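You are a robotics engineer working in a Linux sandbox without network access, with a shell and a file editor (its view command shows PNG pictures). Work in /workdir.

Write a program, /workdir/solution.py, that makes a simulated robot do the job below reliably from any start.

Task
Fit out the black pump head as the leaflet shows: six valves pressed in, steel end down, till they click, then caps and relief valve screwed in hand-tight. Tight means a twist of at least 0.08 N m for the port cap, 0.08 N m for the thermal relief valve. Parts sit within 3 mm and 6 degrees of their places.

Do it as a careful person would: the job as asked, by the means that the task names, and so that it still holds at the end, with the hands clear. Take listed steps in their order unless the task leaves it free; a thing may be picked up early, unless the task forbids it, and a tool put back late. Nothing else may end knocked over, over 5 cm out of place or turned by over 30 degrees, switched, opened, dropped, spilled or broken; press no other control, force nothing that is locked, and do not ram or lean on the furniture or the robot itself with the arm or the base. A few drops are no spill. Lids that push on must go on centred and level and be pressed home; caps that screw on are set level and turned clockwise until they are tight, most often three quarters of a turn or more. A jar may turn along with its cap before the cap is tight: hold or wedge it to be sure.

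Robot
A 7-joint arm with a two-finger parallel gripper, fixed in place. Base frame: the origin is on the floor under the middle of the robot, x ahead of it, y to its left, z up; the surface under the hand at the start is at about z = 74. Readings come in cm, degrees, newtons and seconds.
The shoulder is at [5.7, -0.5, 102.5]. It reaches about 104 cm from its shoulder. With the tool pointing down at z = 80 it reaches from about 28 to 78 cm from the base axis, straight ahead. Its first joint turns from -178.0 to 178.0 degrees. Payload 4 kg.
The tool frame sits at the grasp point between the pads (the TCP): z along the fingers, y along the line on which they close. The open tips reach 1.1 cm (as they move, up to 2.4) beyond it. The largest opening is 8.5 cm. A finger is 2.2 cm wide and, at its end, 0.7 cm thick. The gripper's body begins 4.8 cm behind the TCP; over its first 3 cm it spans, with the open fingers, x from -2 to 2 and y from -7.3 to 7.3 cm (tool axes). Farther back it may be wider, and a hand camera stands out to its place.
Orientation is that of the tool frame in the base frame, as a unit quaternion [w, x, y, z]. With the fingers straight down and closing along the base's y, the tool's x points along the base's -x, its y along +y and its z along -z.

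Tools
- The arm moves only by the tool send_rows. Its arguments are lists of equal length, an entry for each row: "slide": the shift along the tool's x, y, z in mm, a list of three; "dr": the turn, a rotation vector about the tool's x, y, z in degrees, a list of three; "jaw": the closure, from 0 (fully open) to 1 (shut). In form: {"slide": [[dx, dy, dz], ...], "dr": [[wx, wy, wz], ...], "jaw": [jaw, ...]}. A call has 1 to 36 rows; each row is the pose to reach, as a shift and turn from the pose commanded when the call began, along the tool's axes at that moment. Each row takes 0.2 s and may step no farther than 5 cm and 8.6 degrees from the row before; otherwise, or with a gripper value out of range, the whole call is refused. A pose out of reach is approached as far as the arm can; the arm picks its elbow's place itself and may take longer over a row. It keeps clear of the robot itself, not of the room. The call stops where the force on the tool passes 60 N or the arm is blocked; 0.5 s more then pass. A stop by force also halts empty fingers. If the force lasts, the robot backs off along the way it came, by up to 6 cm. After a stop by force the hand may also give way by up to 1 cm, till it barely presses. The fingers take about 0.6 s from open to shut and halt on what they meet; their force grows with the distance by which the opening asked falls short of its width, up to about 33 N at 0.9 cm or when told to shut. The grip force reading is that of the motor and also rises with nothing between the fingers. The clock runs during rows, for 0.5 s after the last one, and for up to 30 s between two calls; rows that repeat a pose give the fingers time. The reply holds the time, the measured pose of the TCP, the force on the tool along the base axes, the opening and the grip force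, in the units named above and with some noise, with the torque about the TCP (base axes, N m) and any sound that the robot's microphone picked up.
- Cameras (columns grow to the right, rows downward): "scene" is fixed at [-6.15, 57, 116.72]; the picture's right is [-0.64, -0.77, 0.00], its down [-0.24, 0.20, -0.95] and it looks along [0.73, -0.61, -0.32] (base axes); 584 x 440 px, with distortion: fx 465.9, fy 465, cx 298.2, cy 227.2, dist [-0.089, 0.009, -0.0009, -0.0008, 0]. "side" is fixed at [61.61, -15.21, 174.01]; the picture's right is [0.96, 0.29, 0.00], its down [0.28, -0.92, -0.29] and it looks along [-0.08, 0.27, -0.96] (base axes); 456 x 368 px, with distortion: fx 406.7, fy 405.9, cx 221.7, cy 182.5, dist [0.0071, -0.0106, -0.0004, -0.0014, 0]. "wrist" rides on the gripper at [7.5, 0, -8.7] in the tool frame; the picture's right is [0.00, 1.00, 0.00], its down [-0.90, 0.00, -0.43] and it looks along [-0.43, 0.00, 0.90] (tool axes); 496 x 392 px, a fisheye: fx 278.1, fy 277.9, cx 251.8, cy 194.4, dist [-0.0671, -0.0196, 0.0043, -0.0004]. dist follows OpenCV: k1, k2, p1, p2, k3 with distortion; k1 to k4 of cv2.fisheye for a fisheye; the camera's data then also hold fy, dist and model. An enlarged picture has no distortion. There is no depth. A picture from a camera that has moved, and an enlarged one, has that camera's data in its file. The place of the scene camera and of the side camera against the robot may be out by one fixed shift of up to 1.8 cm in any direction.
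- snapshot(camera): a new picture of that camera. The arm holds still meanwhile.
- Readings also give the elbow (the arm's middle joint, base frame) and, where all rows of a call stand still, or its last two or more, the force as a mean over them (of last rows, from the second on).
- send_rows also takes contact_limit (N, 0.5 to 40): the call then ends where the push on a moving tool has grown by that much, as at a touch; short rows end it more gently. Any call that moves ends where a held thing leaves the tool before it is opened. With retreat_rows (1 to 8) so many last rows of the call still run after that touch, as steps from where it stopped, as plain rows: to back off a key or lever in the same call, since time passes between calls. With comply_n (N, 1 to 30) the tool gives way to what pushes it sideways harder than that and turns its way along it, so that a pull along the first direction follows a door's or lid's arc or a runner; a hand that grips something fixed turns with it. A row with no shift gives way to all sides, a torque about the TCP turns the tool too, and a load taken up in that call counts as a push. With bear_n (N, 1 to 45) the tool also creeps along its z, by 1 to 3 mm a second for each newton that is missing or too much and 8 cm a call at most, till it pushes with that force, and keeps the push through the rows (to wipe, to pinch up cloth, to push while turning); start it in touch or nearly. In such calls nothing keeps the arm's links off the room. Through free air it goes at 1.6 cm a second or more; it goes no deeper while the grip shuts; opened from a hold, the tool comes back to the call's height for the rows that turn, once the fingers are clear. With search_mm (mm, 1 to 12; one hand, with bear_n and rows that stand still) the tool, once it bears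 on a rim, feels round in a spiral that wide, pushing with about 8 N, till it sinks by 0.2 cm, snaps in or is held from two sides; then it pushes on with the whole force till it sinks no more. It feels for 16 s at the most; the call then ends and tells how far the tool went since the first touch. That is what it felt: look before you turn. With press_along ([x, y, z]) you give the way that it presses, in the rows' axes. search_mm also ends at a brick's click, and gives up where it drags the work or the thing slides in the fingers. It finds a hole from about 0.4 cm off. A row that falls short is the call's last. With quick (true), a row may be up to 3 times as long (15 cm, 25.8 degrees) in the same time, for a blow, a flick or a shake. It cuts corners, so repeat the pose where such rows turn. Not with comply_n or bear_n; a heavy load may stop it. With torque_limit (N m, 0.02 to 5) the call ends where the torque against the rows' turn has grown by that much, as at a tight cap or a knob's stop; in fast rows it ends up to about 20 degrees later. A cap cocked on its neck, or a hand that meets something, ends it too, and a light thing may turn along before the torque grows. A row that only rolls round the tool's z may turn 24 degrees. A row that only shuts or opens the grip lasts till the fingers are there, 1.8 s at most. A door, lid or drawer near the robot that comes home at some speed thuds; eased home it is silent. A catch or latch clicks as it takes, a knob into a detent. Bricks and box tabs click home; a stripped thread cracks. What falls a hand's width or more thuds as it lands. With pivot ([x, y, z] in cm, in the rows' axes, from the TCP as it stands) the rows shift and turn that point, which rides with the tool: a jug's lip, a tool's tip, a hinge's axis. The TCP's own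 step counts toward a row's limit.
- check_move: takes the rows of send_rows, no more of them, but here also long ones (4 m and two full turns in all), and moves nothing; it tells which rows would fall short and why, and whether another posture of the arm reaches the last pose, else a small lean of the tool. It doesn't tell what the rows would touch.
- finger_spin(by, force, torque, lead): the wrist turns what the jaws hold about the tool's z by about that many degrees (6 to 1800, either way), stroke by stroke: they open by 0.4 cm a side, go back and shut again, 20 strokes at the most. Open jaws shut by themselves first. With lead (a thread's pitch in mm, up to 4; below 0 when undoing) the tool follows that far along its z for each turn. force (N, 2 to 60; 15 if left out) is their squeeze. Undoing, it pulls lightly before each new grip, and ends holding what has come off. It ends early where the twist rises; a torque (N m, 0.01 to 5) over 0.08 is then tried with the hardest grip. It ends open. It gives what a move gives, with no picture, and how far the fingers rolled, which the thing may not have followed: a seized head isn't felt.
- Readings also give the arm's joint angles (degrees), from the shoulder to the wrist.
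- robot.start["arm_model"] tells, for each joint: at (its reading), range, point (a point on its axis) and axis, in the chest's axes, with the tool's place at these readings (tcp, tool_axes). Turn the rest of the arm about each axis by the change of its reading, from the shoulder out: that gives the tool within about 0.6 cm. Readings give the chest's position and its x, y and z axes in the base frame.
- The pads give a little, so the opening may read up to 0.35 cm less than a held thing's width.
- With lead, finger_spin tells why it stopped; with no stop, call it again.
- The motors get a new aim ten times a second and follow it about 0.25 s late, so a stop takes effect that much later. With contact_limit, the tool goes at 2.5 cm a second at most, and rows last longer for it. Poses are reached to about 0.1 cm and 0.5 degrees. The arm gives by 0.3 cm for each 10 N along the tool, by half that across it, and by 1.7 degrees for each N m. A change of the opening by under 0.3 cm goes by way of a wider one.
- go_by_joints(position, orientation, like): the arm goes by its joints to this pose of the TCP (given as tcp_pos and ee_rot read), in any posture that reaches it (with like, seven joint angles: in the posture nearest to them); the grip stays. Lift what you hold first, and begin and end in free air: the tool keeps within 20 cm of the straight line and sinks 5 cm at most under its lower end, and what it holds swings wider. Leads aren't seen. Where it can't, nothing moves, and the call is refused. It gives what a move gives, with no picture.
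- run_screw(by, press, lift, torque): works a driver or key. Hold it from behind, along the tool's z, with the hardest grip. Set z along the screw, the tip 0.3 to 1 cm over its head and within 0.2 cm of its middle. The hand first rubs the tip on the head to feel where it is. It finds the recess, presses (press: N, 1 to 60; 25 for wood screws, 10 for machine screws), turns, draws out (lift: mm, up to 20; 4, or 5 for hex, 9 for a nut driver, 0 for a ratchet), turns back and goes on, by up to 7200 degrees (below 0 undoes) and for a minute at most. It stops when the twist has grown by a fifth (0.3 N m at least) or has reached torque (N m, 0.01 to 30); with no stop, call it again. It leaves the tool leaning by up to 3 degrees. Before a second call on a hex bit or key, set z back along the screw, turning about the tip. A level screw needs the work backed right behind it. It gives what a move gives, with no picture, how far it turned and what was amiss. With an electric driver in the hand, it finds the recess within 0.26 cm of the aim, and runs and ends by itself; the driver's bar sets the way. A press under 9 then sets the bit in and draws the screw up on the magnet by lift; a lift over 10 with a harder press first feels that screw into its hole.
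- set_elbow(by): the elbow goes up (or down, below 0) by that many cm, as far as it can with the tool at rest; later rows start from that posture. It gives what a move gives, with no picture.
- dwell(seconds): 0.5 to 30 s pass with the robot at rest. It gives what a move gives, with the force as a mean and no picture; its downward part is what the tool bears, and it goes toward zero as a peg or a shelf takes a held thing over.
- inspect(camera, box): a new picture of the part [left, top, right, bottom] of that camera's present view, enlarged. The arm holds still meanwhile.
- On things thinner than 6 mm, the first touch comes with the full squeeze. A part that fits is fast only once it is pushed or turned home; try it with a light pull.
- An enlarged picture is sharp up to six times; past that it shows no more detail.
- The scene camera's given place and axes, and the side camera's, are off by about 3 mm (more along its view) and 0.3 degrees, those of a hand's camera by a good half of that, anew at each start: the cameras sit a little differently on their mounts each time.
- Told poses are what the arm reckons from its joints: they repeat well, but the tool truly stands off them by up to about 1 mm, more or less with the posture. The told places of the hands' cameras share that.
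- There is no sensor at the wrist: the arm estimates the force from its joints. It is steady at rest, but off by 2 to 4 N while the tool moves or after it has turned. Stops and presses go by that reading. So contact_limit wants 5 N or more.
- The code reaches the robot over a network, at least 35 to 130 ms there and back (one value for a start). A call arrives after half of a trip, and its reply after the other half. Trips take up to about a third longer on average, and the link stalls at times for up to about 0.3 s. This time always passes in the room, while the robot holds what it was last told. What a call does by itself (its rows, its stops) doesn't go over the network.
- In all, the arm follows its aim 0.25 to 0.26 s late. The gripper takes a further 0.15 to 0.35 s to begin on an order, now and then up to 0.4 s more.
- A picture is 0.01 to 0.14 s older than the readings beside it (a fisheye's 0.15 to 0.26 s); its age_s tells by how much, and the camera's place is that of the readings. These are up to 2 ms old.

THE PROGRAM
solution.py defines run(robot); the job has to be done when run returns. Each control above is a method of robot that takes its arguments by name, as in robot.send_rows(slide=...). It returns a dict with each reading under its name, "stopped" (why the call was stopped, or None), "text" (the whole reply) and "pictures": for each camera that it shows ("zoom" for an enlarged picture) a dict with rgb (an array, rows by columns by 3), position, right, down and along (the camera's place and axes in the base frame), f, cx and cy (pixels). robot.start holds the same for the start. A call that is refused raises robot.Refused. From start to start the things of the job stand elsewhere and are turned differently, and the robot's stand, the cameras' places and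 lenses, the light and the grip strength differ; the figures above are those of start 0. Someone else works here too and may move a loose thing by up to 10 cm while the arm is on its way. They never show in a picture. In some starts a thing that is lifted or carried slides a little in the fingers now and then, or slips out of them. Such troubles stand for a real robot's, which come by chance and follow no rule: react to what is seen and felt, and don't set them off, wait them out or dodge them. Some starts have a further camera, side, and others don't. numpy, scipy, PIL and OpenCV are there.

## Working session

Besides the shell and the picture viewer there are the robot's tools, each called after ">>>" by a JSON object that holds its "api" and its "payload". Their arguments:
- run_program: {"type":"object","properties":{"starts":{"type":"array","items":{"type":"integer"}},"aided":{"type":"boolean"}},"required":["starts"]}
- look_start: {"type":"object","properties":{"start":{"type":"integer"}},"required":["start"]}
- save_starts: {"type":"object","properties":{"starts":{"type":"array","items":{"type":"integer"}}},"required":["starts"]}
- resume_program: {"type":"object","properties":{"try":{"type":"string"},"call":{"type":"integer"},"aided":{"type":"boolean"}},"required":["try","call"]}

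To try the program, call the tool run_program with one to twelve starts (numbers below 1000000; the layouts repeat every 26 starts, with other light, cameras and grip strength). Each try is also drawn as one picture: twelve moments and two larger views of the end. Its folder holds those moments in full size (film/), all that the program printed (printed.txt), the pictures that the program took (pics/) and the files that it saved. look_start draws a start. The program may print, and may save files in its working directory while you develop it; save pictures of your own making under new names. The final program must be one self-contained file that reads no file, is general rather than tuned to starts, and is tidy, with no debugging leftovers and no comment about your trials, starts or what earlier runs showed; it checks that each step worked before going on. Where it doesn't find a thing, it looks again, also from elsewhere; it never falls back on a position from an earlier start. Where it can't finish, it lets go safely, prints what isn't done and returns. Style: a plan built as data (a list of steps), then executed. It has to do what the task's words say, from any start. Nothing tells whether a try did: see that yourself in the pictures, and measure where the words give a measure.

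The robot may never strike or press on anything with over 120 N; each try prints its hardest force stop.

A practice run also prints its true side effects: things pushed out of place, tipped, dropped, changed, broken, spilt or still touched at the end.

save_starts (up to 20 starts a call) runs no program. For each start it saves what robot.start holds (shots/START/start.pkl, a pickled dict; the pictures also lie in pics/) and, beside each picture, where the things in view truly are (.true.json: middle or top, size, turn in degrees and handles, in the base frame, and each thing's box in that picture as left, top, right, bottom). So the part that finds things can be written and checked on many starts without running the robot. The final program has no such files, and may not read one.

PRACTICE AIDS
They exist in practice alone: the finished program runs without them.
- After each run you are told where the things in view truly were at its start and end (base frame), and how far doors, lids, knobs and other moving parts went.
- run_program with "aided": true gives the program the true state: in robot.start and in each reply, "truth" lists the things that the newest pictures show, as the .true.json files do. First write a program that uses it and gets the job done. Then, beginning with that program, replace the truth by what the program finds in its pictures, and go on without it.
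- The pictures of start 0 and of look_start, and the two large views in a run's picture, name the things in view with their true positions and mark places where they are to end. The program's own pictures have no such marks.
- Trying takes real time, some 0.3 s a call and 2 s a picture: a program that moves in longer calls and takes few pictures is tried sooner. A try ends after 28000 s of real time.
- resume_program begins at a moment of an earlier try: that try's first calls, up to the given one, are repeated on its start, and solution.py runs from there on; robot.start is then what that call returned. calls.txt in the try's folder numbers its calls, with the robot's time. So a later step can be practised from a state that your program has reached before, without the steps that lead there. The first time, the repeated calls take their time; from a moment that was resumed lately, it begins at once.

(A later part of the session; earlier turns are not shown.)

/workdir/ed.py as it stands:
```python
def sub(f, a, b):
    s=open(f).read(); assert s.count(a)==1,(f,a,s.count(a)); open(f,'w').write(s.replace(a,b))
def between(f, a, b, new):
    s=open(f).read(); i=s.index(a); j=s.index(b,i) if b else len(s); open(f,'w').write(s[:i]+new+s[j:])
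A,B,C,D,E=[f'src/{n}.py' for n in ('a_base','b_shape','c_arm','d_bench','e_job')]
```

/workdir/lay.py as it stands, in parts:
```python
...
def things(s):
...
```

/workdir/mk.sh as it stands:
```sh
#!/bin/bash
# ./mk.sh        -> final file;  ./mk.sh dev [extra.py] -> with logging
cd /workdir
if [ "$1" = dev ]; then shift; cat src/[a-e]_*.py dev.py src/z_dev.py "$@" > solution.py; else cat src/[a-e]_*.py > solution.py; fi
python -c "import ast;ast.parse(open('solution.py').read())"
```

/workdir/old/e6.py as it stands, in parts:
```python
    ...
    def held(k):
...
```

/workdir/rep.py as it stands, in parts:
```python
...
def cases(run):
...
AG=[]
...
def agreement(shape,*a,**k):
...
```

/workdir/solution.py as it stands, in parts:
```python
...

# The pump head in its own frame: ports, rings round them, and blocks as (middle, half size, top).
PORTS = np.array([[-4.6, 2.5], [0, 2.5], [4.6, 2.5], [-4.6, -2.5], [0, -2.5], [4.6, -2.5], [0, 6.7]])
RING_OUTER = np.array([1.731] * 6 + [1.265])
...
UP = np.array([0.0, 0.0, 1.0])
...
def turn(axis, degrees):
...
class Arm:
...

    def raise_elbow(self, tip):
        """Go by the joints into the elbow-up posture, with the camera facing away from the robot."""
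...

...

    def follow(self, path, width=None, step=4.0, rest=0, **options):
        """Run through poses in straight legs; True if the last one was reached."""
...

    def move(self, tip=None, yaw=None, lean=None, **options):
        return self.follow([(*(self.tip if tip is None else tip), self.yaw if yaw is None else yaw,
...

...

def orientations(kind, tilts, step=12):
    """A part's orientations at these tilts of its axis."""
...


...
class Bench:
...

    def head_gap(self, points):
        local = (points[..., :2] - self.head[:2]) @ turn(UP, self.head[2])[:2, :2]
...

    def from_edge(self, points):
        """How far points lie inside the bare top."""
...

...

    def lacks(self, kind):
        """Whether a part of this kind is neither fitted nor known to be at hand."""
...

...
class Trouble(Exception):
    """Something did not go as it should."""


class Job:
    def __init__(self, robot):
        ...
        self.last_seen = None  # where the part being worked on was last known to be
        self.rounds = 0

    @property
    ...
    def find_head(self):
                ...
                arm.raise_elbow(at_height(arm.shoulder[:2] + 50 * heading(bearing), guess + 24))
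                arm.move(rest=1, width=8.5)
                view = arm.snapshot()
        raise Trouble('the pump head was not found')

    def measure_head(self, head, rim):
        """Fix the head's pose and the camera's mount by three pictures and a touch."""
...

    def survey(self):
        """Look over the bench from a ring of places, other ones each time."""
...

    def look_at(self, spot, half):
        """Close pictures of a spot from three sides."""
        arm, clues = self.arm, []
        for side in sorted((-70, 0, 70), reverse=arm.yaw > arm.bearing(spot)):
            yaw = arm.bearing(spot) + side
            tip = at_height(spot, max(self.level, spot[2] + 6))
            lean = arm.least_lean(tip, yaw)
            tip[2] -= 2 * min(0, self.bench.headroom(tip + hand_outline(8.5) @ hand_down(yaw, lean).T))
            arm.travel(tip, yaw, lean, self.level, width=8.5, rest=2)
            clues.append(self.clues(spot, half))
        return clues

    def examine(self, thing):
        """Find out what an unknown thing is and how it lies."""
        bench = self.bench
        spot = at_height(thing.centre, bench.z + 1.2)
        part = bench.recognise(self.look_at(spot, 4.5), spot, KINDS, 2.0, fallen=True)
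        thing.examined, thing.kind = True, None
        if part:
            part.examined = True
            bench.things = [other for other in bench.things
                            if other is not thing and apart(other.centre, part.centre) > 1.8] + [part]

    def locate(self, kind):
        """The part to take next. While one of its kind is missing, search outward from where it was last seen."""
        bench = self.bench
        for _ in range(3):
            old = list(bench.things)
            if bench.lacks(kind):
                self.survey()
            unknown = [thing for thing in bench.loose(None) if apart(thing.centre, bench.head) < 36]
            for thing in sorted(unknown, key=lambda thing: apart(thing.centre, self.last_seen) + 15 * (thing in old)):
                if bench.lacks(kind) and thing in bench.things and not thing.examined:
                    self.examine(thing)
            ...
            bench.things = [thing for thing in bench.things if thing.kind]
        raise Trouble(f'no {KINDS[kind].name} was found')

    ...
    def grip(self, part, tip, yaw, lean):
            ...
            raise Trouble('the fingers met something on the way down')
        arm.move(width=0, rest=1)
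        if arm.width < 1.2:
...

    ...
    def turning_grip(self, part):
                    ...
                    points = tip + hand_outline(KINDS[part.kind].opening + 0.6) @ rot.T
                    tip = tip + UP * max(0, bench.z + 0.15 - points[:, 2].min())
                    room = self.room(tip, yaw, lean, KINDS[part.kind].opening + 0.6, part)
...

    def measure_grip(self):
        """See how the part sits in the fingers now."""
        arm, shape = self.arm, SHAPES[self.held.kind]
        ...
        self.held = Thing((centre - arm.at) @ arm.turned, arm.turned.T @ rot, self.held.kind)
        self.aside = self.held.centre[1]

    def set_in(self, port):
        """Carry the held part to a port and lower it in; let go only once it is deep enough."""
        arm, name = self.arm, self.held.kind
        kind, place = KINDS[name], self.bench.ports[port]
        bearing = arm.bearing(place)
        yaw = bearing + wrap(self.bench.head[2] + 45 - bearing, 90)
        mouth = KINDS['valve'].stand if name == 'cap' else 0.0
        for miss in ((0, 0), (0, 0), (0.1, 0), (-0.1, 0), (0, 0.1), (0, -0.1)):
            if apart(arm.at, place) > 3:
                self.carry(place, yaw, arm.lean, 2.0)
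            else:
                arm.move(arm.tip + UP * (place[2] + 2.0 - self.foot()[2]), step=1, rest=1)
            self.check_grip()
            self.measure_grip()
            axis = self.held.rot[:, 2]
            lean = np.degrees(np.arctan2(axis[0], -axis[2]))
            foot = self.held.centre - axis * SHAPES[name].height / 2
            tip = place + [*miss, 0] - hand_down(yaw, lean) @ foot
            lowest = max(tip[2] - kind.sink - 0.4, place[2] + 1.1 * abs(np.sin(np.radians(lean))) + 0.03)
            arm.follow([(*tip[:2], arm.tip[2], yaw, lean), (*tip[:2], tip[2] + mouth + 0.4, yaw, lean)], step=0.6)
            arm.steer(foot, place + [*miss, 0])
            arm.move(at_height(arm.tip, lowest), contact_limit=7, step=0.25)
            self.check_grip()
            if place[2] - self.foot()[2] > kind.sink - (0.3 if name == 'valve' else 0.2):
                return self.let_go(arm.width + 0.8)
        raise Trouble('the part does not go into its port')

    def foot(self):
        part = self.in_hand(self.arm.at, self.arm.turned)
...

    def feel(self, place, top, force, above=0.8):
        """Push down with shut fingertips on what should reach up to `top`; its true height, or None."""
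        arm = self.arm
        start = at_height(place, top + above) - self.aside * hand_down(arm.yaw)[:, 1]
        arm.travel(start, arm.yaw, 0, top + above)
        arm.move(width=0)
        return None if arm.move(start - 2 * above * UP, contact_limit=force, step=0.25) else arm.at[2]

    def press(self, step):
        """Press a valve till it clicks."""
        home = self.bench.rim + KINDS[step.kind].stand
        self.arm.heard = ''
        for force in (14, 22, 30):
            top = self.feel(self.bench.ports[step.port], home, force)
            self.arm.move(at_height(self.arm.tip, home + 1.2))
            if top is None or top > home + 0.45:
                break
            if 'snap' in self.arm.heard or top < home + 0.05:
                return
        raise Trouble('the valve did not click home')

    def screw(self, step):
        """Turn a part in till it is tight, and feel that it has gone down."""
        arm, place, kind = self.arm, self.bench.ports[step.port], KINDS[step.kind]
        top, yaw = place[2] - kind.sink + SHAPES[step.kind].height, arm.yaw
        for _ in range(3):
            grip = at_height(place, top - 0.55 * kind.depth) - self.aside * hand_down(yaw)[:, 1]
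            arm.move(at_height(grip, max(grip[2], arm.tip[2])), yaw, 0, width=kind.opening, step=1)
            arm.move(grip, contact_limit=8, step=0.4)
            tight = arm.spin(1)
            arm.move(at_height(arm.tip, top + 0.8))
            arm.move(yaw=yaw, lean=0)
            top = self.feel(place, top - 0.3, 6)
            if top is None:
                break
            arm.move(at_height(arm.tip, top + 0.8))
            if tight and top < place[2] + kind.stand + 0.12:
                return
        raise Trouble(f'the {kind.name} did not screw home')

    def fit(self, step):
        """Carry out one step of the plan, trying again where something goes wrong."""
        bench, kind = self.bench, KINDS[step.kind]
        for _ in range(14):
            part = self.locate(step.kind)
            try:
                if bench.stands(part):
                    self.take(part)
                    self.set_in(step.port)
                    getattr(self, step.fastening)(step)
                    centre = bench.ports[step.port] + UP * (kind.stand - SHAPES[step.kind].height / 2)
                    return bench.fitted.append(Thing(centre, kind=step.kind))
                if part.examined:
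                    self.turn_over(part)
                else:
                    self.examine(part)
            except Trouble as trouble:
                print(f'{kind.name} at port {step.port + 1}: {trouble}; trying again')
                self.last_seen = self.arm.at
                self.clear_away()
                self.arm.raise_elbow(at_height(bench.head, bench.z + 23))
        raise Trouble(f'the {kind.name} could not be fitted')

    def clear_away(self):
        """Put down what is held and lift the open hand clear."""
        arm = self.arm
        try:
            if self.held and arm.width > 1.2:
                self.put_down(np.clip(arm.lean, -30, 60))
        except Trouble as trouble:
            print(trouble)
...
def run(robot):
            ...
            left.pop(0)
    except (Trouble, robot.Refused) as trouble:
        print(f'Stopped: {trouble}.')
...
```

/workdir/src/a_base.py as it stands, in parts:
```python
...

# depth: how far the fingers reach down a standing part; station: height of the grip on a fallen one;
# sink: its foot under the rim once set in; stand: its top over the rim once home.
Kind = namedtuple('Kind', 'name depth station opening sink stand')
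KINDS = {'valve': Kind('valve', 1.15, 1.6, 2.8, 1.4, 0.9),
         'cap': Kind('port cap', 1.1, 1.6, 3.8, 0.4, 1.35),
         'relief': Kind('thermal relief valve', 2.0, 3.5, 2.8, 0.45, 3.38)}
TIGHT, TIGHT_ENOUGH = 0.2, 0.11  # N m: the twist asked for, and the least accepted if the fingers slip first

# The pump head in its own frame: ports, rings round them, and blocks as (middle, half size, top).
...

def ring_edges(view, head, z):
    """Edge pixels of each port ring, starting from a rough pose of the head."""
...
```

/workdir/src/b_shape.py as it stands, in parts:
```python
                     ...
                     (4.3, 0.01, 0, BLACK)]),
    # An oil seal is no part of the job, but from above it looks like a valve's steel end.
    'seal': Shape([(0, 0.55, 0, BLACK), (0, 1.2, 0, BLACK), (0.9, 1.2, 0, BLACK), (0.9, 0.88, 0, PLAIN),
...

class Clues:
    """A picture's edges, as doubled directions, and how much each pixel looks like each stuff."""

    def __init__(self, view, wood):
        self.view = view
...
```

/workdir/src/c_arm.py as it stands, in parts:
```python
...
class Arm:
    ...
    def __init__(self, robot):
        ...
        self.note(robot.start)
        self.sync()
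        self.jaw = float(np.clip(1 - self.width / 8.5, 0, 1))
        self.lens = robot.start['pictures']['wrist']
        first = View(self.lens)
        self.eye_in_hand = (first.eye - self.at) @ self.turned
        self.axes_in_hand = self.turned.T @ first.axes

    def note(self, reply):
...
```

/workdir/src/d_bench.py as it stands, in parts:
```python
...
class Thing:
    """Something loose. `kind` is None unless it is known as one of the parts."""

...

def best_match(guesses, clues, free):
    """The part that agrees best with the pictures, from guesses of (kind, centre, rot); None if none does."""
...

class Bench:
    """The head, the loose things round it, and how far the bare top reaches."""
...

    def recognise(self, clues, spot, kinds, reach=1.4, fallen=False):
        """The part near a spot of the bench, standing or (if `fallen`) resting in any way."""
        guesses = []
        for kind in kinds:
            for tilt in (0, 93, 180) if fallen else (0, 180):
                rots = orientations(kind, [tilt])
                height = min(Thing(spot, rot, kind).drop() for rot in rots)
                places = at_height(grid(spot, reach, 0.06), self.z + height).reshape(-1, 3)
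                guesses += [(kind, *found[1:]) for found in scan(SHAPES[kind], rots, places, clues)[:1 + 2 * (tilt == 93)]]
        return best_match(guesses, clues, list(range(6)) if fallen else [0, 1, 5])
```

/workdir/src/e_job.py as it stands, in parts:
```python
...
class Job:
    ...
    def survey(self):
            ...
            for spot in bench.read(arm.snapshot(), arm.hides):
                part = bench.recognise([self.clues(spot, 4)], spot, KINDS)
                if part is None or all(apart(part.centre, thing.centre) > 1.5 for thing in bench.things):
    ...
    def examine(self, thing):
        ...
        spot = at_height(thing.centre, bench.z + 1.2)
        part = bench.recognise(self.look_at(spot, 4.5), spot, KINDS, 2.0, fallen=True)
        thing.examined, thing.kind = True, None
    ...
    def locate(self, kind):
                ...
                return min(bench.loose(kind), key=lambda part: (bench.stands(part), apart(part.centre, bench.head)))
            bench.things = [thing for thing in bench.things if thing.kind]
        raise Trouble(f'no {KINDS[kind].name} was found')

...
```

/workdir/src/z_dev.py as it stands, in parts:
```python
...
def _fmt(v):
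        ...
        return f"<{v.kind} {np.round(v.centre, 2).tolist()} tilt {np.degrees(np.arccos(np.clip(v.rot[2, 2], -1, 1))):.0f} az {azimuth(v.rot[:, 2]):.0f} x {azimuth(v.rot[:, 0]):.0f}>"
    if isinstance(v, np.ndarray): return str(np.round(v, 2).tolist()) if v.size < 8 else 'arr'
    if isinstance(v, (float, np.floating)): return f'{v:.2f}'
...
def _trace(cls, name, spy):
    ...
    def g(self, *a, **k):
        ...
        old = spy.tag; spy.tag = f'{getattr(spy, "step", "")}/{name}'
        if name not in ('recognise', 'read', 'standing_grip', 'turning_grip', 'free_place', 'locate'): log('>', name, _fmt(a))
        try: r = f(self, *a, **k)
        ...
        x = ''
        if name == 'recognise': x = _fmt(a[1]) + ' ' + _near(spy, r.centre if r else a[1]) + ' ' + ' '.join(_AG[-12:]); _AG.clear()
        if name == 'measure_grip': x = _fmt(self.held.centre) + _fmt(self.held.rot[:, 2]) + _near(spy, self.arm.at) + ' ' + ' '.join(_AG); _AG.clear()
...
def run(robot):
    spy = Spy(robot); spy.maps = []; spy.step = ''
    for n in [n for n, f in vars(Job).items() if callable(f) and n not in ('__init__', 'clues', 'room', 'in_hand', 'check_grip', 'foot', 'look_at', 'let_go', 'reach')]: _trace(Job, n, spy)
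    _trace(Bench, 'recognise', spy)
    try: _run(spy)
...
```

```bash
cd /workdir && cat > p1.py <<'E'
exec(open('ed.py').read())
between(A,"# depth: how far","TIGHT, TIGHT","""# depth: how far the fingers reach down a standing part; station: height of the grip on a fallen one;
# mouth, sink: its foot over the rim where it begins to be guided, and under the rim once set in;
# stand: its top over the rim once home.
Kind = namedtuple('Kind', 'name depth station opening mouth sink stand')
KINDS = {'valve': Kind('valve', 1.0, 1.6, 2.8, -1.0, 1.4, 0.9),
         'cap': Kind('port cap', 1.1, 1.6, 3.8, 0.85, 0.4, 1.35),
         'relief': Kind('thermal relief valve', 2.0, 3.5, 2.8, 0.0, 0.45, 3.38)}
""")
sub(A,'''def ring_edges(view''','''def ring_middle(view, centre, radius, ahead):
    """The middle of a port ring, from the part of it that lies toward `ahead`."""
    points = view.on_plane(ring_edge(view, centre, centre[2], radius), centre[2]) - centre[:2]
    points = points[points @ ahead[:2] > 0.3]
    fit = least_squares(lambda x: np.r_[(apart(points, x) - radius) / 0.015, x / 0.1], [0, 0], loss='cauchy')
    return centre + at_height(fit.x, 0)


def ring_edges(view''')
between(B,"    # An oil seal is","}\n\n\nclass Clues","""    # Oil seals and ceramic plungers are no parts of the job, but they look much like valves.
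    'seal': Shape([(0, 0.53, 0, PLAIN), (0, 1.2, 0, PLAIN), (0.9, 1.2, 0, PLAIN), (0.9, 0.83, 0, PLAIN),
                   (0.9, 0.74, 0, PLAIN), (0.9, 0.53, 0, PLAIN)]),
    'plunger': Shape([(0, 0.42, 0, PLAIN), (0, 0.8, 0, PLAIN), (3.0, 0.8, 0, PLAIN), (3.0, 0.42, 0, PLAIN)]),
""")
between(D,"def best_match","class Bench",'''def best_match(guesses, clues, free, gap):
    """The thing that agrees best with the pictures, from guesses of (kind, centre, rot); None if none does."""
    best, found = 0.52, None
    for kind, centre, rot in guesses:
        centre, rot = polish(SHAPES[kind], centre, rot, clues, np.eye(6)[free])
        edges, colour = agreement(SHAPES[kind], centre, rot, clues)
        rests = abs(gap(centre + SHAPES[kind].rims @ rot.T).min()) < 0.3
        if rests and edges > best and colour > 0.22 and edges + 0.5 * colour > 0.78:
            best, found = edges, Thing(centre, rot, kind)
    return found


''')
sub(D,"`kind` is None unless it is known as one of the parts.","`kind` is None unless it is known as one of the shapes.")
between(D,"    def recognise",None,'''    def recognise(self, clues, spot, kinds, reach=1.4, fallen=False):
        """The thing near a spot of the bench, standing or (if `fallen`) resting in any way."""
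        guesses = []
        for kind in kinds:
            for tilt in (0,) if kind not in KINDS else (0, 93, 180) if fallen else (0, 180):
                rots = orientations(kind, [tilt])
                height = min(Thing(spot, rot, kind).drop() for rot in rots)
                places = at_height(grid(spot, reach, 0.06), self.z + height).reshape(-1, 3)
                found = scan(SHAPES[kind], rots, places, clues)
                guesses += [(kind, *pose) for _, *pose in found[:3 if tilt == 93 else 1]]
        return best_match(guesses, clues, list(range(6)) if fallen else [0, 1, 5], lambda points: points[..., 2] - self.z)


''')
sub(E,"[self.clues(spot, 4)], spot, KINDS)","[self.clues(spot, 4)], spot, SHAPES)")
sub(E,"spot, KINDS, 2.0, fallen=True)","spot, SHAPES, 2.0, fallen=True)")
sub(E,"""bench.things if thing.kind]
        raise""","""bench.things if thing.kind in KINDS]
        raise""")
sub(C,"""                self.sync()
                break
        return not self.reply['stopped'] and np.linalg.norm(self.at - last[:3]) < 0.8
""","""                self.sync()
                break
        error = np.linalg.norm(self.at - last[:3])
        if rest != 1 and error > 0.2:
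            self.sync()
        return not self.reply['stopped'] and error < 0.8
""")
E
python p1.py; python - <<'E'
# how large is the commanded-vs-measured error in free air?  (from logs: targets known for 'feel' travel only, so use steer-like data)
E
cat > t18.py <<'E'
exec(open('rep.py').read())
from collections import Counter
cnt=Counter()
for s in (45,40,43,50,41):
  n=0
  for b,m,spot,Q,l in cases(f'012_start{s}'):
    t=re.search(r'T:(.*?) (\[.*?\])',l); c=np.array(eval(t[2])); name=t[1] if apart(c,spot)<2.5 else 'none'
    key=(s,name,len(Q)); cnt[key]+=1
    if cnt[key]>(3 if name[:3] in('oil','cer') or len(Q)>1 else 1): continue
    cl=[Clues(View(p['pic'],m),b.wood) for p in Q]; AG.clear()
    r=b.recognise(cl,spot,SHAPES,2.0 if len(Q)>1 else 1.4,fallen=len(Q)>1)
    best={}
    for a in AG: best[a[0]]=max(best.get(a[0],''),a)
    print(s,len(Q),name,'->',r and (r.kind,round(r.rot[2,2],1)),' '.join(best.values()),flush=True)
E
timeout 560 python t18.py
```

```text
45 1 ceramic plu -> ('plunger', np.float64(1.0)) v0.27/0.66 c0.18/0.04 r0.28/0.10 s0.19/0.50 p0.65/0.50
45 1 none -> None v0.18/0.25 c0.13/0.21 r0.12/0.20 s0.24/0.50 p0.23/0.50
45 1 check valve -> ('valve', np.float64(1.0)) v0.73/0.70 c0.22/0.00 r0.35/0.00 s0.25/0.50 p0.42/0.50
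45 1 plunger nut -> None v0.20/0.25 c0.11/0.20 r0.13/0.00 s0.18/0.50 p0.21/0.50
45 1 port cap -> ('cap', np.float64(1.0)) v0.28/0.64 c0.81/0.35 r0.34/0.30 s0.32/0.50 p0.30/0.50
45 1 thermal rel -> ('relief', np.float64(1.0)) v0.52/0.16 c0.30/0.34 r0.80/0.86 s0.25/0.50 p0.28/0.50
45 1 oil seal -> ('seal', np.float64(1.0)) v0.49/0.73 c0.31/0.00 r0.42/0.01 s0.68/0.50 p0.50/0.50
45 1 ceramic plu -> ('plunger', np.float64(1.0)) v0.34/0.70 c0.15/0.00 r0.33/0.00 s0.21/0.50 p0.72/0.50
45 3 none -> None v0.34/0.51 c0.36/0.27 r0.47/0.03 s0.10/0.50 p0.38/0.50
45 3 oil seal -> ('seal', np.float64(1.0)) v0.68/0.60 c0.30/0.00 r0.54/0.06 s0.77/0.50 p0.61/0.50
45 3 oil seal -> None v0.23/0.26 c0.18/0.09 r0.14/0.12 s0.17/0.50 p0.17/0.50
45 3 oil seal -> ('seal', np.float64(1.0)) v0.71/0.72 c0.31/0.00 r0.60/0.06 s0.80/0.50 p0.68/0.50
45 3 ceramic plu -> ('plunger', np.float64(1.0)) v0.48/0.69 c0.15/0.06 r0.35/0.07 s0.27/0.50 p0.77/0.50
45 3 ceramic plu -> ('plunger', np.float64(1.0)) v0.44/0.67 c0.14/0.06 r0.33/0.08 s0.25/0.50 p0.75/0.50
45 3 plunger nut -> None v0.23/0.18 c0.08/0.15 r0.18/0.20 s0.29/0.50 p0.31/0.50
45 3 plunger nut -> None v0.27/0.15 c0.13/0.20 r0.18/0.21 s0.35/0.50 p0.33/0.50
45 3 none -> None v0.33/0.56 c0.22/0.05 r0.21/0.04 s0.23/0.50 p0.26/0.50
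45 3 none -> None v0.31/0.89 c0.18/0.00 r0.24/0.00 s0.22/0.50 p0.30/0.50
45 1 ceramic plu -> ('plunger', np.float64(1.0)) v0.21/0.58 c0.04/0.46 r0.29/0.00 s0.18/0.50 p0.65/0.50
45 3 ceramic plu -> ('plunger', np.float64(1.0)) v0.46/0.67 c0.13/0.50 r0.35/0.00 s0.25/0.50 p0.76/0.50
40 1 none -> None v0.18/0.73 c0.16/0.01 r0.15/0.00 s0.25/0.50 p0.17/0.50
40 1 plunger nut -> None v0.20/0.25 c0.11/0.17 r0.10/0.19 s0.17/0.50 p0.18/0.50
40 1 port cap -> ('cap', np.float64(1.0)) v0.19/0.31 c0.68/0.92 r0.24/0.75 s0.21/0.50 p0.17/0.50
40 1 check valve -> ('valve', np.float64(1.0)) v0.69/0.69 c0.21/0.00 r0.36/0.00 s0.27/0.50 p0.39/0.50
40 1 thermal rel -> ('relief', np.float64(1.0)) v0.35/0.43 c0.23/0.19 r0.83/0.46 s0.21/0.50 p0.26/0.50
40 1 oil seal -> ('seal', np.float64(1.0)) v0.45/0.69 c0.25/0.00 r0.40/0.00 s0.63/0.50 p0.55/0.50
40 1 ceramic plu -> ('plunger', np.float64(1.0)) v0.35/0.68 c0.15/0.07 r0.26/0.11 s0.21/0.50 p0.75/0.50
40 3 none -> None v0.20/0.61 c0.26/0.00 r0.14/0.00 s0.08/0.50 p0.18/0.50
40 3 ceramic plu -> ('plunger', np.float64(1.0)) v0.40/0.64 c0.11/0.03 r0.27/0.02 s0.26/0.50 p0.57/0.50
40 3 plunger nut -> None v0.26/0.12 c0.13/0.31 r0.15/0.20 s0.33/0.50 p0.36/0.50
40 3 oil seal -> ('seal', np.float64(1.0)) v0.54/0.46 c0.31/0.00 r0.32/0.16 s0.80/0.50 p0.40/0.50
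40 3 none -> None v0.22/0.46 c0.34/0.25 r0.22/0.10 s0.13/0.50 p0.22/0.50
40 3 none -> None v0.26/0.58 c0.19/0.02 r0.15/0.03 s0.21/0.50 p0.18/0.50
40 3 oil seal -> ('seal', np.float64(1.0)) v0.68/0.65 c0.30/0.00 r0.52/0.10 s0.87/0.50 p0.55/0.50
40 3 oil seal -> None v0.19/0.25 c0.20/0.03 r0.15/0.10 s0.15/0.50 p0.17/0.50
40 1 ceramic plu -> ('plunger', np.float64(1.0)) v0.18/0.37 c0.15/0.01 r0.29/0.07 s0.17/0.50 p0.61/0.50
40 3 ceramic plu -> ('plunger', np.float64(1.0)) v0.39/0.65 c0.13/0.02 r0.32/0.02 s0.22/0.50 p0.71/0.50
40 3 ceramic plu -> ('plunger', np.float64(1.0)) v0.42/0.67 c0.14/0.06 r0.30/0.10 s0.26/0.50 p0.66/0.50
40 3 plunger nut -> None v0.32/0.15 c0.10/0.19 r0.16/0.04 s0.31/0.50 p0.34/0.50
43 1 none -> None v0.20/0.71 c0.18/0.22 r0.12/0.18 s0.23/0.50 p0.16/0.50
43 1 plunger nut -> None v0.20/0.26 c0.12/0.15 r0.11/0.18 s0.19/0.50 p0.21/0.50
43 1 ceramic plu -> ('plunger', np.float64(1.0)) v0.19/0.33 c0.15/0.04 r0.28/0.10 s0.18/0.50 p0.63/0.50
43 1 port cap -> ('cap', np.float64(1.0)) v0.17/0.71 c0.72/0.65 r0.23/0.55 s0.25/0.50 p0.22/0.50
43 1 thermal rel -> ('relief', np.float64(1.0)) v0.37/0.24 c0.20/0.28 r0.82/0.69 s0.18/0.50 p0.26/0.50
43 1 check valve -> ('valve', np.float64(1.0)) v0.83/0.67 c0.26/0.00 r0.44/0.00 s0.40/0.50 p0.54/0.50
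43 1 ceramic plu -> ('plunger', np.float64(1.0)) v0.37/0.70 c0.15/0.09 r0.27/0.15 s0.22/0.50 p0.79/0.50
43 1 oil seal -> ('seal', np.float64(1.0)) v0.48/0.69 c0.28/0.00 r0.39/0.01 s0.65/0.50 p0.52/0.50
43 3 thermal rel -> ('relief', np.float64(1.0)) v0.28/0.20 c0.21/0.34 r0.54/0.84 s0.20/0.50 p0.28/0.50
43 3 none -> None v0.27/0.41 c0.33/0.26 r0.27/0.40 s0.26/0.50 p0.27/0.50
43 3 ceramic plu -> ('plunger', np.float64(1.0)) v0.46/0.64 c0.12/0.00 r0.33/0.00 s0.28/0.50 p0.66/0.50
43 3 oil seal -> ('seal', np.float64(1.0)) v0.55/0.47 c0.33/0.01 r0.33/0.15 s0.76/0.50 p0.39/0.50
43 3 oil seal -> None v0.24/0.34 c0.26/0.03 r0.17/0.12 s0.21/0.50 p0.22/0.50
43 3 oil seal -> ('seal', np.float64(1.0)) v0.51/0.50 c0.27/0.01 r0.39/0.07 s0.74/0.50 p0.40/0.50
43 3 ceramic plu -> ('plunger', np.float64(1.0)) v0.43/0.66 c0.17/0.00 r0.33/0.00 s0.31/0.50 p0.79/0.50
43 3 ceramic plu -> ('plunger', np.float64(1.0)) v0.44/0.62 c0.14/0.00 r0.34/0.01 s0.25/0.50 p0.71/0.50
43 3 none -> None v0.31/0.13 c0.14/0.18 r0.15/0.01 s0.24/0.50 p0.31/0.50
43 3 none -> None v0.28/0.11 c0.15/0.20 r0.12/0.22 s0.25/0.50 p0.24/0.50
43 3 thermal rel -> ('relief', np.float64(1.0)) v0.28/0.20 c0.22/0.35 r0.58/0.83 s0.19/0.50 p0.32/0.50
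50 1 plunger nut -> None v0.17/0.27 c0.11/0.22 r0.10/0.21 s0.18/0.50 p0.18/0.50
50 1 none -> None v0.13/0.74 c0.19/0.03 r0.08/0.03 s0.19/0.50 p0.17/0.50
50 1 port cap -> ('cap', np.float64(1.0)) v0.20/0.44 c0.70/0.72 r0.25/0.56 s0.23/0.50 p0.24/0.50
50 1 check valve -> ('valve', np.float64(1.0)) v0.90/0.86 c0.29/0.00 r0.52/0.00 s0.43/0.50 p0.56/0.50
50 1 thermal rel -> ('relief', np.float64(1.0)) v0.40/0.25 c0.23/0.33 r0.73/0.76 s0.25/0.50 p0.32/0.50
50 1 oil seal -> ('seal', np.float64(1.0)) v0.43/0.64 c0.25/0.00 r0.36/0.00 s0.64/0.50 p0.53/0.50
50 1 ceramic plu -> ('plunger', np.float64(1.0)) v0.32/0.64 c0.13/0.05 r0.29/0.11 s0.22/0.50 p0.76/0.50
50 3 none -> None v0.13/0.78 c0.13/0.00 r0.11/0.02 s0.09/0.50 p0.12/0.50
50 3 none -> None v0.34/0.27 c0.33/0.32 r0.38/0.46 s0.21/0.50 p0.32/0.50
50 3 plunger nut -> None v0.23/0.16 c0.07/0.51 r0.13/0.21 s0.28/0.50 p0.33/0.50
50 3 ceramic plu -> ('plunger', np.float64(1.0)) v0.40/0.66 c0.13/0.02 r0.33/0.03 s0.25/0.50 p0.72/0.50
50 3 oil seal -> ('seal', np.float64(1.0)) v0.58/0.52 c0.32/0.00 r0.33/0.14 s0.78/0.50 p0.43/0.50
50 3 oil seal -> ('seal', np.float64(1.0)) v0.54/0.48 c0.30/0.32 r0.14/0.50 s0.72/0.50 p0.29/0.50
50 3 oil seal -> ('seal', np.float64(1.0)) v0.67/0.59 c0.38/0.00 r0.50/0.14 s0.85/0.50 p0.57/0.50
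50 3 ceramic plu -> ('plunger', np.float64(1.0)) v0.46/0.67 c0.13/0.04 r0.34/0.07 s0.25/0.50 p0.79/0.50
50 3 none -> None v0.16/0.61 c0.13/0.00 r0.10/0.07 s0.08/0.50 p0.16/0.50
50 3 plunger nut -> None v0.31/0.15 c0.11/0.18 r0.17/0.05 s0.29/0.50 p0.29/0.50
41 1 ceramic plu -> ('plunger', np.float64(1.0)) v0.29/0.64 c0.18/0.04 r0.20/0.00 s0.18/0.50 p0.64/0.50
41 1 none -> None v0.21/0.73 c0.18/0.19 r0.11/0.25 s0.23/0.50 p0.18/0.50
41 1 plunger nut -> None v0.22/0.26 c0.12/0.18 r0.11/0.21 s0.19/0.50 p0.21/0.50
41 1 port cap -> ('cap', np.float64(1.0)) v0.19/0.34 c0.69/0.89 r0.23/0.71 s0.21/0.50 p0.19/0.50
41 1 check valve -> ('valve', np.float64(1.0)) v0.89/0.84 c0.31/0.00 r0.52/0.00 s0.43/0.50 p0.54/0.50
41 1 thermal rel -> ('relief', np.float64(1.0)) v0.40/0.26 c0.21/0.32 r0.70/0.79 s0.29/0.50 p0.30/0.50
41 1 oil seal -> ('seal', np.float64(1.0)) v0.48/0.69 c0.30/0.00 r0.41/0.02 s0.68/0.50 p0.48/0.50
41 1 ceramic plu -> ('plunger', np.float64(1.0)) v0.28/0.57 c0.19/0.07 r0.29/0.14 s0.16/0.50 p0.73/0.50
41 3 port cap -> ('cap', np.float64(0.0)) v0.40/0.39 c0.76/0.89 r0.22/0.54 s0.13/0.50 p0.23/0.50
41 3 port cap -> ('cap', np.float64(-0.0)) v0.37/0.38 c0.75/0.90 r0.17/0.54 s0.16/0.50 p0.20/0.50
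```

```bash
cd /workdir && cat > p2.py <<'E'
exec(open('ed.py').read())
# ---- arm
between(C,"    def follow(","    def move(",'''    def follow(self, path, width=None, step=4.0, settle=False, **options):
        """Run through poses in straight legs; True if the last one was reached."""
        if width is not None:
            self.jaw = float(np.clip(1 - width / 8.5, 0, 1))
        poses, last = [], np.r_[self.tip, self.yaw, self.lean, self.roll]
        for pose in (np.r_[pose, 0.0] for pose in path):
            way = pose - last
            count = max(1, np.linalg.norm(way[:3]) / step, (np.hypot(*way[3:5]) + abs(way[5])) / 7.5)
            poses += list(np.linspace(last, pose, int(np.ceil(count)) + 1)[1:])
            last = pose
        poses += [last] * 2 * settle
        for part in np.array_split(poses, -(-len(poses) // 23)):
            self.note(self.robot.send_rows(**self.rows(part), **options))
            self.tip, (self.yaw, self.lean, self.roll) = part[-1, :3], part[-1, 3:]
            self.rot = hand_down(*part[-1, 3:])
            if self.reply['stopped'] or 'out of reach' in self.reply['text']:
                self.sync()
                break
        error = np.linalg.norm(self.at - last[:3])
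        if settle and error > 0.15:
            self.sync()
        return not self.reply['stopped'] and error < 0.8

''')
sub(C,'''    def raise_elbow(''','''    def contorted(self):
        q = self.reply['joint angles']
        return q[5] < 0 or max(abs(q[2]), abs(q[4])) > 80

    def raise_elbow(''')
s=open(E).read().replace('rest=2','settle=True').replace('arm.move(rest=1, width=8.5)','arm.move(width=8.5, settle=True)').replace('arm.move(width=0, rest=1)','arm.move(width=0)'); open(E,'w').write(s)
# ---- job
sub(E,'''    """Something did not go as it should."""
''','''    """Something did not go as it should, but another try may do."""


class DeadEnd(Exception):
    """The job cannot go on."""
''')
sub(E,"raise Trouble('the pump head was not found')","raise DeadEnd('the pump head was not found')")
sub(E,"raise Trouble(f'no {KINDS[kind].name} was found')","raise DeadEnd(f'no {KINDS[kind].name} was found')")
sub(E,"raise Trouble(f'the {kind.name} could not be fitted')","raise DeadEnd(f'the {kind.name} could not be fitted')")
sub(E,"except (Trouble, robot.Refused) as trouble:","except (DeadEnd, robot.Refused) as trouble:")
between(E,"    def measure_head(","    def survey(",'''    def view_head(self, head, rim):
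        """Pictures of the whole head from three sides."""
        arm, views = self.arm, []
        for yaw in arm.bearing(head) + np.array([90, -90, 0]):
            arm.travel(at_height(head[:2] - 4 * heading(yaw), rim + 6), yaw, 0, rim + 6, width=8.5, settle=True)
            views.append(arm.zoom(at_height(head, rim), 10))
        return views

    def measure_head(self, head, rim):
        """Fix the head's pose and the camera's mount by three pictures and a touch."""
        arm = self.arm
        arm.raise_elbow(at_height(head[:2] - 4 * heading(arm.bearing(head)), rim + 14))
        views = self.view_head(head, rim)
        edges = [ring_edges(view, head, rim) for view in views]
        head, _, share = fit_head(views, edges, head, rim)
        if share < 0.6:
            return False
        felt = self.feel(port_places(head)[[0, 1, 3, 4]].mean(0), rim, 6, 1.2)
        arm.move(arm.tip + 4 * UP)
        if abs(felt - rim) > 1.1:
            return False
        head, arm.mount, _ = fit_head(views, edges, head, felt)
        self.bench, self.last_seen = Bench(head, felt), head
        return True

''')
sub(E,'''    def measure_grip(self):
        """See how the part sits in the fingers now."""''','''    def measure_grip(self, port):
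        """Just over a port, see how the part sits in the fingers; returns the port's place in that picture."""''')
sub(E,'''        self.aside = self.held.centre[1]
''','''        self.aside = self.held.centre[1]
        return ring_middle(clues[0].view, self.bench.ports[port], RING_OUTER[port], ahead)
''')
between(E,"    def set_in(","    def foot(",'''    def set_in(self, port):
        """Carry the held part to a port and lower it in; let go only once it is deep enough."""
        arm, kind, place = self.arm, KINDS[self.held.kind], self.bench.ports[port]
        bearing = arm.bearing(place)
        yaw = bearing + wrap(self.bench.head[2] + 45 - bearing, 90)
        self.carry(place, yaw, arm.lean, 2.0)
        for misses in MISSES:
            aim = self.measure_grip(port)
            axis = self.held.rot[:, 2]
            lean = np.degrees(np.arctan2(axis[0], -axis[2]))
            foot = self.held.centre - axis * SHAPES[self.held.kind].height / 2
            tip = aim - hand_down(yaw, lean) @ foot
            arm.move(at_height(tip, arm.tip[2]), yaw, lean)
            for miss in misses:
                arm.move(at_height(arm.tip, tip[2] + kind.mouth + 0.35), contact_limit=7, step=0.4)
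                arm.steer(foot, aim[:2] + miss)
                arm.move(at_height(arm.tip, tip[2] - kind.sink - 0.4), contact_limit=7, step=0.25)
                self.check_grip()
                if tip[2] - arm.at[2] > kind.sink - 0.22:
                    return self.let_go(arm.width + 0.8)
            arm.move(at_height(arm.tip, tip[2] + 2.0), step=1, settle=True)
            self.check_grip()
        raise Trouble('the part does not go into its port')

''')
between(E,"    def foot(","    def fit(",'''    def feel(self, place, top, force, above=0.8):
        """Push down with shut fingertips on what should reach up to `top`; returns the height they get to."""
        arm = self.arm
        start = at_height(place, top + above) - self.aside * hand_down(arm.yaw)[:, 1]
        arm.travel(start, arm.yaw, 0, top + above)
        arm.move(width=0)
        arm.move(at_height(start, top - above - 0.03 * force), contact_limit=force, step=0.25)
        return arm.at[2]

    def press(self, step):
        """Press a valve till it clicks."""
        arm, home = self.arm, self.bench.rim + KINDS[step.kind].stand
        for force in (14, 22, 30):
            top = self.feel(self.bench.ports[step.port], home, force)
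            arm.move(at_height(arm.tip, home + 1.2))
            if abs(top - home) > 0.45:
                break
            if top < home + (0.2 if 'snap' in arm.heard else 0.1 if force == 30 else -1):
                return
        raise Trouble('the valve did not click home')

    def screw(self, step):
        """Turn a part in till it is tight, and feel that it has gone down; undo it where it binds too high."""
        arm, place, kind = self.arm, self.bench.ports[step.port], KINDS[step.kind]
        top, yaw, way = place[2] - kind.sink + SHAPES[step.kind].height, arm.yaw, 1
        home = place[2] + kind.stand
        for _ in range(5):
            grip = at_height(place, top - 0.55 * kind.depth) - self.aside * hand_down(yaw)[:, 1]
            arm.move(at_height(grip, max(grip[2], arm.tip[2])), yaw, 0, width=kind.opening, step=1, settle=True)
            arm.move(grip, contact_limit=8, step=0.4)
            tight = arm.spin(way) and way > 0
            arm.move(width=max(arm.width, kind.opening))
            arm.move(at_height(arm.tip, top + 0.8))
            arm.move(yaw=yaw, lean=0)
            top = self.feel(place, top - 0.3, 6)
            arm.move(at_height(arm.tip, top + 0.8))
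            if top < home - 0.25:
                raise Trouble('the part is not in its port')
            if tight and top < home + 0.15:
                return
            way = -1 if tight else 1
        raise DeadEnd(f'the {kind.name} does not screw home')

''')
sub(A,"\n# The pump head in its own frame","""MISSES = ([(0, 0), (0, 0)], [(0, 0), (0.07, 0), (-0.07, 0)], [(0, 0), (0, 0.07), (0, -0.07)])  # aims round a port

# The pump head in its own frame""")
between(E,"    def fit(","    def clear_away",'''    def fit(self, step):
        """Carry out one step of the plan, trying again where something goes wrong."""
        arm, bench, kind = self.arm, self.bench, KINDS[step.kind]
        if all(part.kind != step.kind for part in bench.fitted):
            self.head_before = self.view_head(bench.head, bench.rim)
        for _ in range(14):
            if arm.contorted():
                arm.travel(at_height(arm.tip, bench.z + 23), arm.yaw, 0, bench.z + 23)
                arm.raise_elbow(at_height(bench.head, bench.z + 23))
            part = self.locate(step.kind)
            try:
                if bench.stands(part):
                    self.take(part)
                    arm.heard = ''
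                    self.set_in(step.port)
                    getattr(self, step.fastening)(step)
                    centre = bench.ports[step.port] + UP * (kind.stand - SHAPES[step.kind].height / 2)
                    return bench.fitted.append(Thing(centre, kind=step.kind))
                if part.examined:
                    self.turn_over(part)
                else:
                    self.examine(part)
            except Trouble as trouble:
                print(f'{kind.name} at port {step.port + 1}: {trouble}; trying again')
                self.last_seen = arm.at
                self.clear_away()
                arm.raise_elbow(at_height(bench.head, bench.z + 23))
        raise DeadEnd(f'the {kind.name} could not be fitted')

''')
sub(E,"        self.rounds = 0\n","        self.head_before = None  # pictures of the head before the parts of the present kind went in\n        self.rounds = 0\n")
sub(E,'''                self.survey()
''','''                self.survey()
            if bench.lacks(kind):
                self.search_head(kind)
''')
between(E,"    def look_at(","    def locate(",'''    def look_at(self, spot, half):
        """Close pictures of a spot from three sides, none of them from across the head."""
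        arm, bench, clues = self.arm, self.bench, []
        for side in sorted((-70, 0, 70), reverse=arm.yaw > arm.bearing(spot)):
            yaw = arm.bearing(spot) + side
            tip = at_height(spot, max(self.level, spot[2] + 6))
            if spot[2] < bench.rim and bench.surface(spot[:2] + np.arange(1, 4)[:, None] * heading(yaw)).max() > spot[2]:
                tip[:2] -= 11 * heading(yaw)
            lean = arm.least_lean(tip, yaw)
            tip[2] -= 2 * min(0, bench.headroom(tip + hand_outline(8.5) @ hand_down(yaw, lean).T))
            arm.travel(tip, yaw, lean, self.level, width=8.5, settle=True)
            clues.append(self.clues(spot, half))
        return clues

    def examine(self, thing):
        """Find out what an unknown thing is and how it lies."""
        bench = self.bench
        spot = at_height(thing.centre, bench.z + 1.2)
        part = bench.recognise(self.look_at(spot, 4.5), spot, SHAPES, 2.0, (0, 93, 180))
        thing.examined, thing.kind = True, None
        if part:
            bench.things.remove(thing)
            bench.add(part)

    def search_head(self, kind):
        """Look for a part that has fallen on the head or against it."""
        bench = self.bench
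        for spot in bench.changes(self.head_before, self.view_head(bench.head, bench.rim), kind):
            part = bench.recognise(self.look_at(spot, 4.5), spot, [kind], 2.0, range(0, 181, 15), np.arange(-1.6, 1.5, 0.1))
            if part:
                return bench.add(part)

''')
sub(E,"""tip = tip + UP * max(0, bench.z + 0.15 - points[:, 2].min())""","""tip = tip + UP * max(0, np.max(bench.surface(points) + 0.15 - points[:, 2]))""")
# ---- bench
between(D,"def orientations","class Bench",'''def orientations(kind, tilt):
    """A part's orientations at this tilt of its axis."""
    yaws = np.arange(0, 360, 12 / np.sin(np.radians(tilt))) if 0 < tilt < 180 else (0,)
    return [turn(UP, yaw) @ turn([0, 1, 0], tilt) @ turn(UP, spin)
            for yaw in yaws for spin in ((0, 20, 40) if SHAPES[kind].hexagon else (0,))]


''')
between(D,"    def head_gap","    def from_edge",'''    def off_blocks(self, points):
        """For each block of the head, how far points lie beside it, and the height of its top."""
        local = (points[..., :2] - self.head[:2]) @ turn(UP, self.head[2])[:2, :2]
        return [((np.abs(local - middle) - half).max(-1), self.z + top) for middle, half, top in BLOCKS]

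    def head_gap(self, points):
        return np.min([block_gap(beside, points[..., 2] - top) for beside, top in self.off_blocks(points)], 0)

    def surface(self, points):
        """The height of the head or the bench under points."""
        return np.max([np.where(beside < 0, top, self.z) for beside, top in self.off_blocks(points)], 0)

''')
sub(D,'''    def lacks(''','''    def add(self, part):
        """Note an examined part, instead of whatever was thought to be at its place."""
        part.examined = True
        self.things = [thing for thing in self.things if apart(thing.centre, part.centre) > 1.8] + [part]

    def lacks(''')
between(D,"    def recognise",None,'''    def changes(self, before, now, kind):
        """The spots on and beside the head that differ most between two sets of pictures, fitted parts aside."""
        cells = grid(self.head, 15, self.CELL)
        points = np.dstack([cells, self.surface(cells) + 0.8])
        change = np.mean([np.abs(np.log((old.sample(points) + 20) / (new.sample(points) + 20))).max(-1).clip(0, 0.6)
                          for old, new in zip(before, now)], 0)
        change[self.head_gap(points) > 2.5] = 0
        for part in self.fitted:
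            change[(part.kind == kind) & (apart(points, part.centre) < SHAPES[kind].radius + 0.4)] = 0
        change = cv2.GaussianBlur(change, (0, 0), 0.6 / self.CELL)
        peaks = (change == maximum_filter(change, 15)) & (change > 0.15)
        return points[peaks][np.argsort(-change[peaks])[:3]]

    def recognise(self, clues, spot, kinds, reach=1.4, tilts=(0, 180), rises=(0,)):
        """The thing near a spot that agrees best with the pictures, or None. It is sought at these tilts, and
        resting so much higher than the surface."""
        cells = grid(spot, reach, 0.06).reshape(-1, 2)
        ground = np.concatenate([np.c_[cells, self.surface(cells) + rise] for rise in rises])
        best, found = 0.52, None
        for kind in kinds:
            shape, guesses = SHAPES[kind], []
            for tilt in tilts if kind in KINDS else (0,):
                rots = orientations(kind, tilt)
                places = ground + UP * min(Thing(spot, rot, kind).drop() for rot in rots)
                for part in self.fitted:
                    places = places[(part.kind != kind) | (np.linalg.norm(places - part.centre, axis=-1) > 1.6)]
                guesses += scan(shape, rots, places, clues)[:3 if 0 < tilt < 180 else 1]
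            for _, *pose in sorted(guesses, key=lambda guess: -guess[0])[:6]:
                centre, rot = polish(shape, *pose, clues, np.eye(6) if len(clues) > 1 else np.eye(6)[[0, 1, 5]])
                edges, colour = agreement(shape, centre, rot, clues)
                rise = centre[2] - Thing(centre, rot, kind).drop() - self.surface(centre)
                if edges > best and colour > 0.22 and edges + 0.5 * colour > 0.78 and rises[0] - 0.3 < rise < rises[-1] + 0.3:
                    best, found = edges, Thing(centre, rot, kind)
        return found


''')
E
python p2.py && sed -i "s/'check_grip', 'foot', 'look_at'/'check_grip', 'look_at'/" src/z_dev.py && python - <<'E'
exec(open('/workdir/ed.py').read())
sub('src/z_dev.py',"    _trace(Bench, 'recognise', spy)","    _trace(Bench, 'recognise', spy); _trace(Bench, 'changes', spy)")
sub('src/z_dev.py',"if name not in ('recognise', 'read',","if name not in ('recognise', 'changes', 'read',")
sub('src/z_dev.py',"if v.size < 8 else 'arr'","if v.size < 10 else 'arr'")
sub('src/z_dev.py',"' '.join(_AG[-12:])","' '.join(sorted(_AG, key=lambda a: a[1:])[::-1][:6])")
E
./mk.sh dev && grep -n "rest\b\|fallen=" solution.py | head; sed -i 's/fallen=len(Q)>1/tilts=(0,93,180) if len(Q)>1 else (0,180)/' t18.py; sed -i 's/for s in (45,40,43,50,41)/for s in (41,48)/' t18.py; timeout 500 python t18.py
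```

```text
188:    best = gaussian_filter1d(light, 2.3, axis=0, order=1, mode='nearest').argmin(0)
590:        return map_coordinates(self.inland, np.moveaxis(cells, -1, 0), order=1, mode='nearest')
41 1 ceramic plu -> ('plunger', np.float64(1.0)) v0.29/0.64 c0.18/0.04 r0.20/0.00 s0.18/0.50 p0.64/0.50
41 1 none -> None v0.21/0.73 c0.18/0.19 r0.11/0.25 s0.23/0.50 p0.18/0.50
41 1 plunger nut -> None v0.22/0.26 c0.12/0.18 r0.11/0.21 s0.19/0.50 p0.21/0.50
41 1 port cap -> ('cap', np.float64(1.0)) v0.19/0.34 c0.69/0.89 r0.23/0.71 s0.21/0.50 p0.19/0.50
41 1 check valve -> ('valve', np.float64(1.0)) v0.89/0.84 c0.31/0.00 r0.52/0.00 s0.43/0.50 p0.54/0.50
41 1 thermal rel -> ('relief', np.float64(1.0)) v0.40/0.26 c0.21/0.32 r0.70/0.79 s0.29/0.50 p0.30/0.50
41 1 oil seal -> ('seal', np.float64(1.0)) v0.48/0.69 c0.30/0.00 r0.41/0.02 s0.68/0.50 p0.48/0.50
41 1 ceramic plu -> ('plunger', np.float64(1.0)) v0.28/0.57 c0.19/0.07 r0.29/0.14 s0.16/0.50 p0.73/0.50
41 3 port cap -> ('cap', np.float64(0.0)) v0.40/0.39 c0.76/0.89 r0.22/0.54 s0.13/0.50 p0.24/0.50
41 3 port cap -> ('cap', np.float64(-0.0)) v0.37/0.38 c0.75/0.90 r0.17/0.54 s0.16/0.50 p0.20/0.50
48 1 none -> ('seal', np.float64(1.0)) v0.42/0.46 c0.27/0.00 r0.16/0.12 s0.67/0.50 p0.42/0.50
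48 1 ceramic plu -> ('plunger', np.float64(1.0)) v0.30/0.66 c0.20/0.04 r0.22/0.00 s0.21/0.50 p0.67/0.50
48 1 plunger nut -> None v0.21/0.23 c0.10/0.18 r0.14/0.00 s0.17/0.50 p0.26/0.50
48 1 port cap -> ('cap', np.float64(1.0)) v0.21/0.53 c0.69/0.55 r0.25/0.26 s0.23/0.50 p0.25/0.50
48 1 check valve -> ('valve', np.float64(1.0)) v0.68/0.69 c0.17/0.00 r0.33/0.00 s0.21/0.50 p0.38/0.50
48 1 thermal rel -> ('relief', np.float64(1.0)) v0.35/0.57 c0.22/0.30 r0.75/0.49 s0.21/0.50 p0.27/0.50
48 1 oil seal -> ('seal', np.float64(1.0)) v0.51/0.66 c0.26/0.00 r0.43/0.00 s0.70/0.50 p0.53/0.50
48 3 port cap -> ('cap', np.float64(-0.0)) v0.42/0.39 c0.63/0.85 r0.19/0.37 s0.17/0.50 p0.21/0.50
```

```bash
cd /workdir && python - <<'E'
exec(open('/workdir/ed.py').read())
sub(D,"""        ground = np.concatenate([np.c_[cells, self.surface(cells) + rise] for rise in rises])
""","""        ground = np.concatenate([np.c_[cells, self.surface(cells) + rise] for rise in rises])
        ground = ground[np.abs(ground[:, 2] + 1 - spot[2]) < 2.2]
""")
E
cat > drop.py <<'E'


# ================================================================ practice only: let parts fall on purpose
_set_in = Job.set_in
_done = set()
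def _dropping_set_in(self, port):
    arm, bench, kind = self.arm, self.bench, self.held.kind
    rng = np.random.default_rng([int(abs(bench.head[0]) * 1000), port, len(kind)])
    if (kind, port) in _done or rng.random() > DROP_SHARE[kind]:
        return _set_in(self, port)
    _done.add((kind, port))
    place = bench.ports[port]
    yaw = arm.bearing(place) + wrap(bench.head[2] + 45 - arm.bearing(place), 90)
    share = rng.uniform(*DROP_RANGE)
    goal = at_height(place[:2] + (arm.at[:2] - place[:2]) * max(0, 1 - share), bench.rim)
    level = bench.rim + 2.6 + arm.at[2] - bench.z
    arm.move(at_height(arm.tip, level))
    arm.move(at_height(goal + (arm.at - goal) * 0.15, level), yaw)
    log('DROP', kind, port, round(share, 2), np.round(goal, 1), 'gap', round(float(bench.head_gap(at_height(goal, bench.z))), 1))
    arm.move(at_height(goal, level), width=arm.width + 1.0, step=0.6)
    arm.move(width=0)
    return _set_in(self, port)
Job.set_in = _dropping_set_in
DROP_SHARE = {'valve': 0.3, 'cap': 0.3, 'relief': 0.7}
DROP_RANGE = (0.35, 1.05)
E
./mk.sh dev
```

```text
(no output)
```

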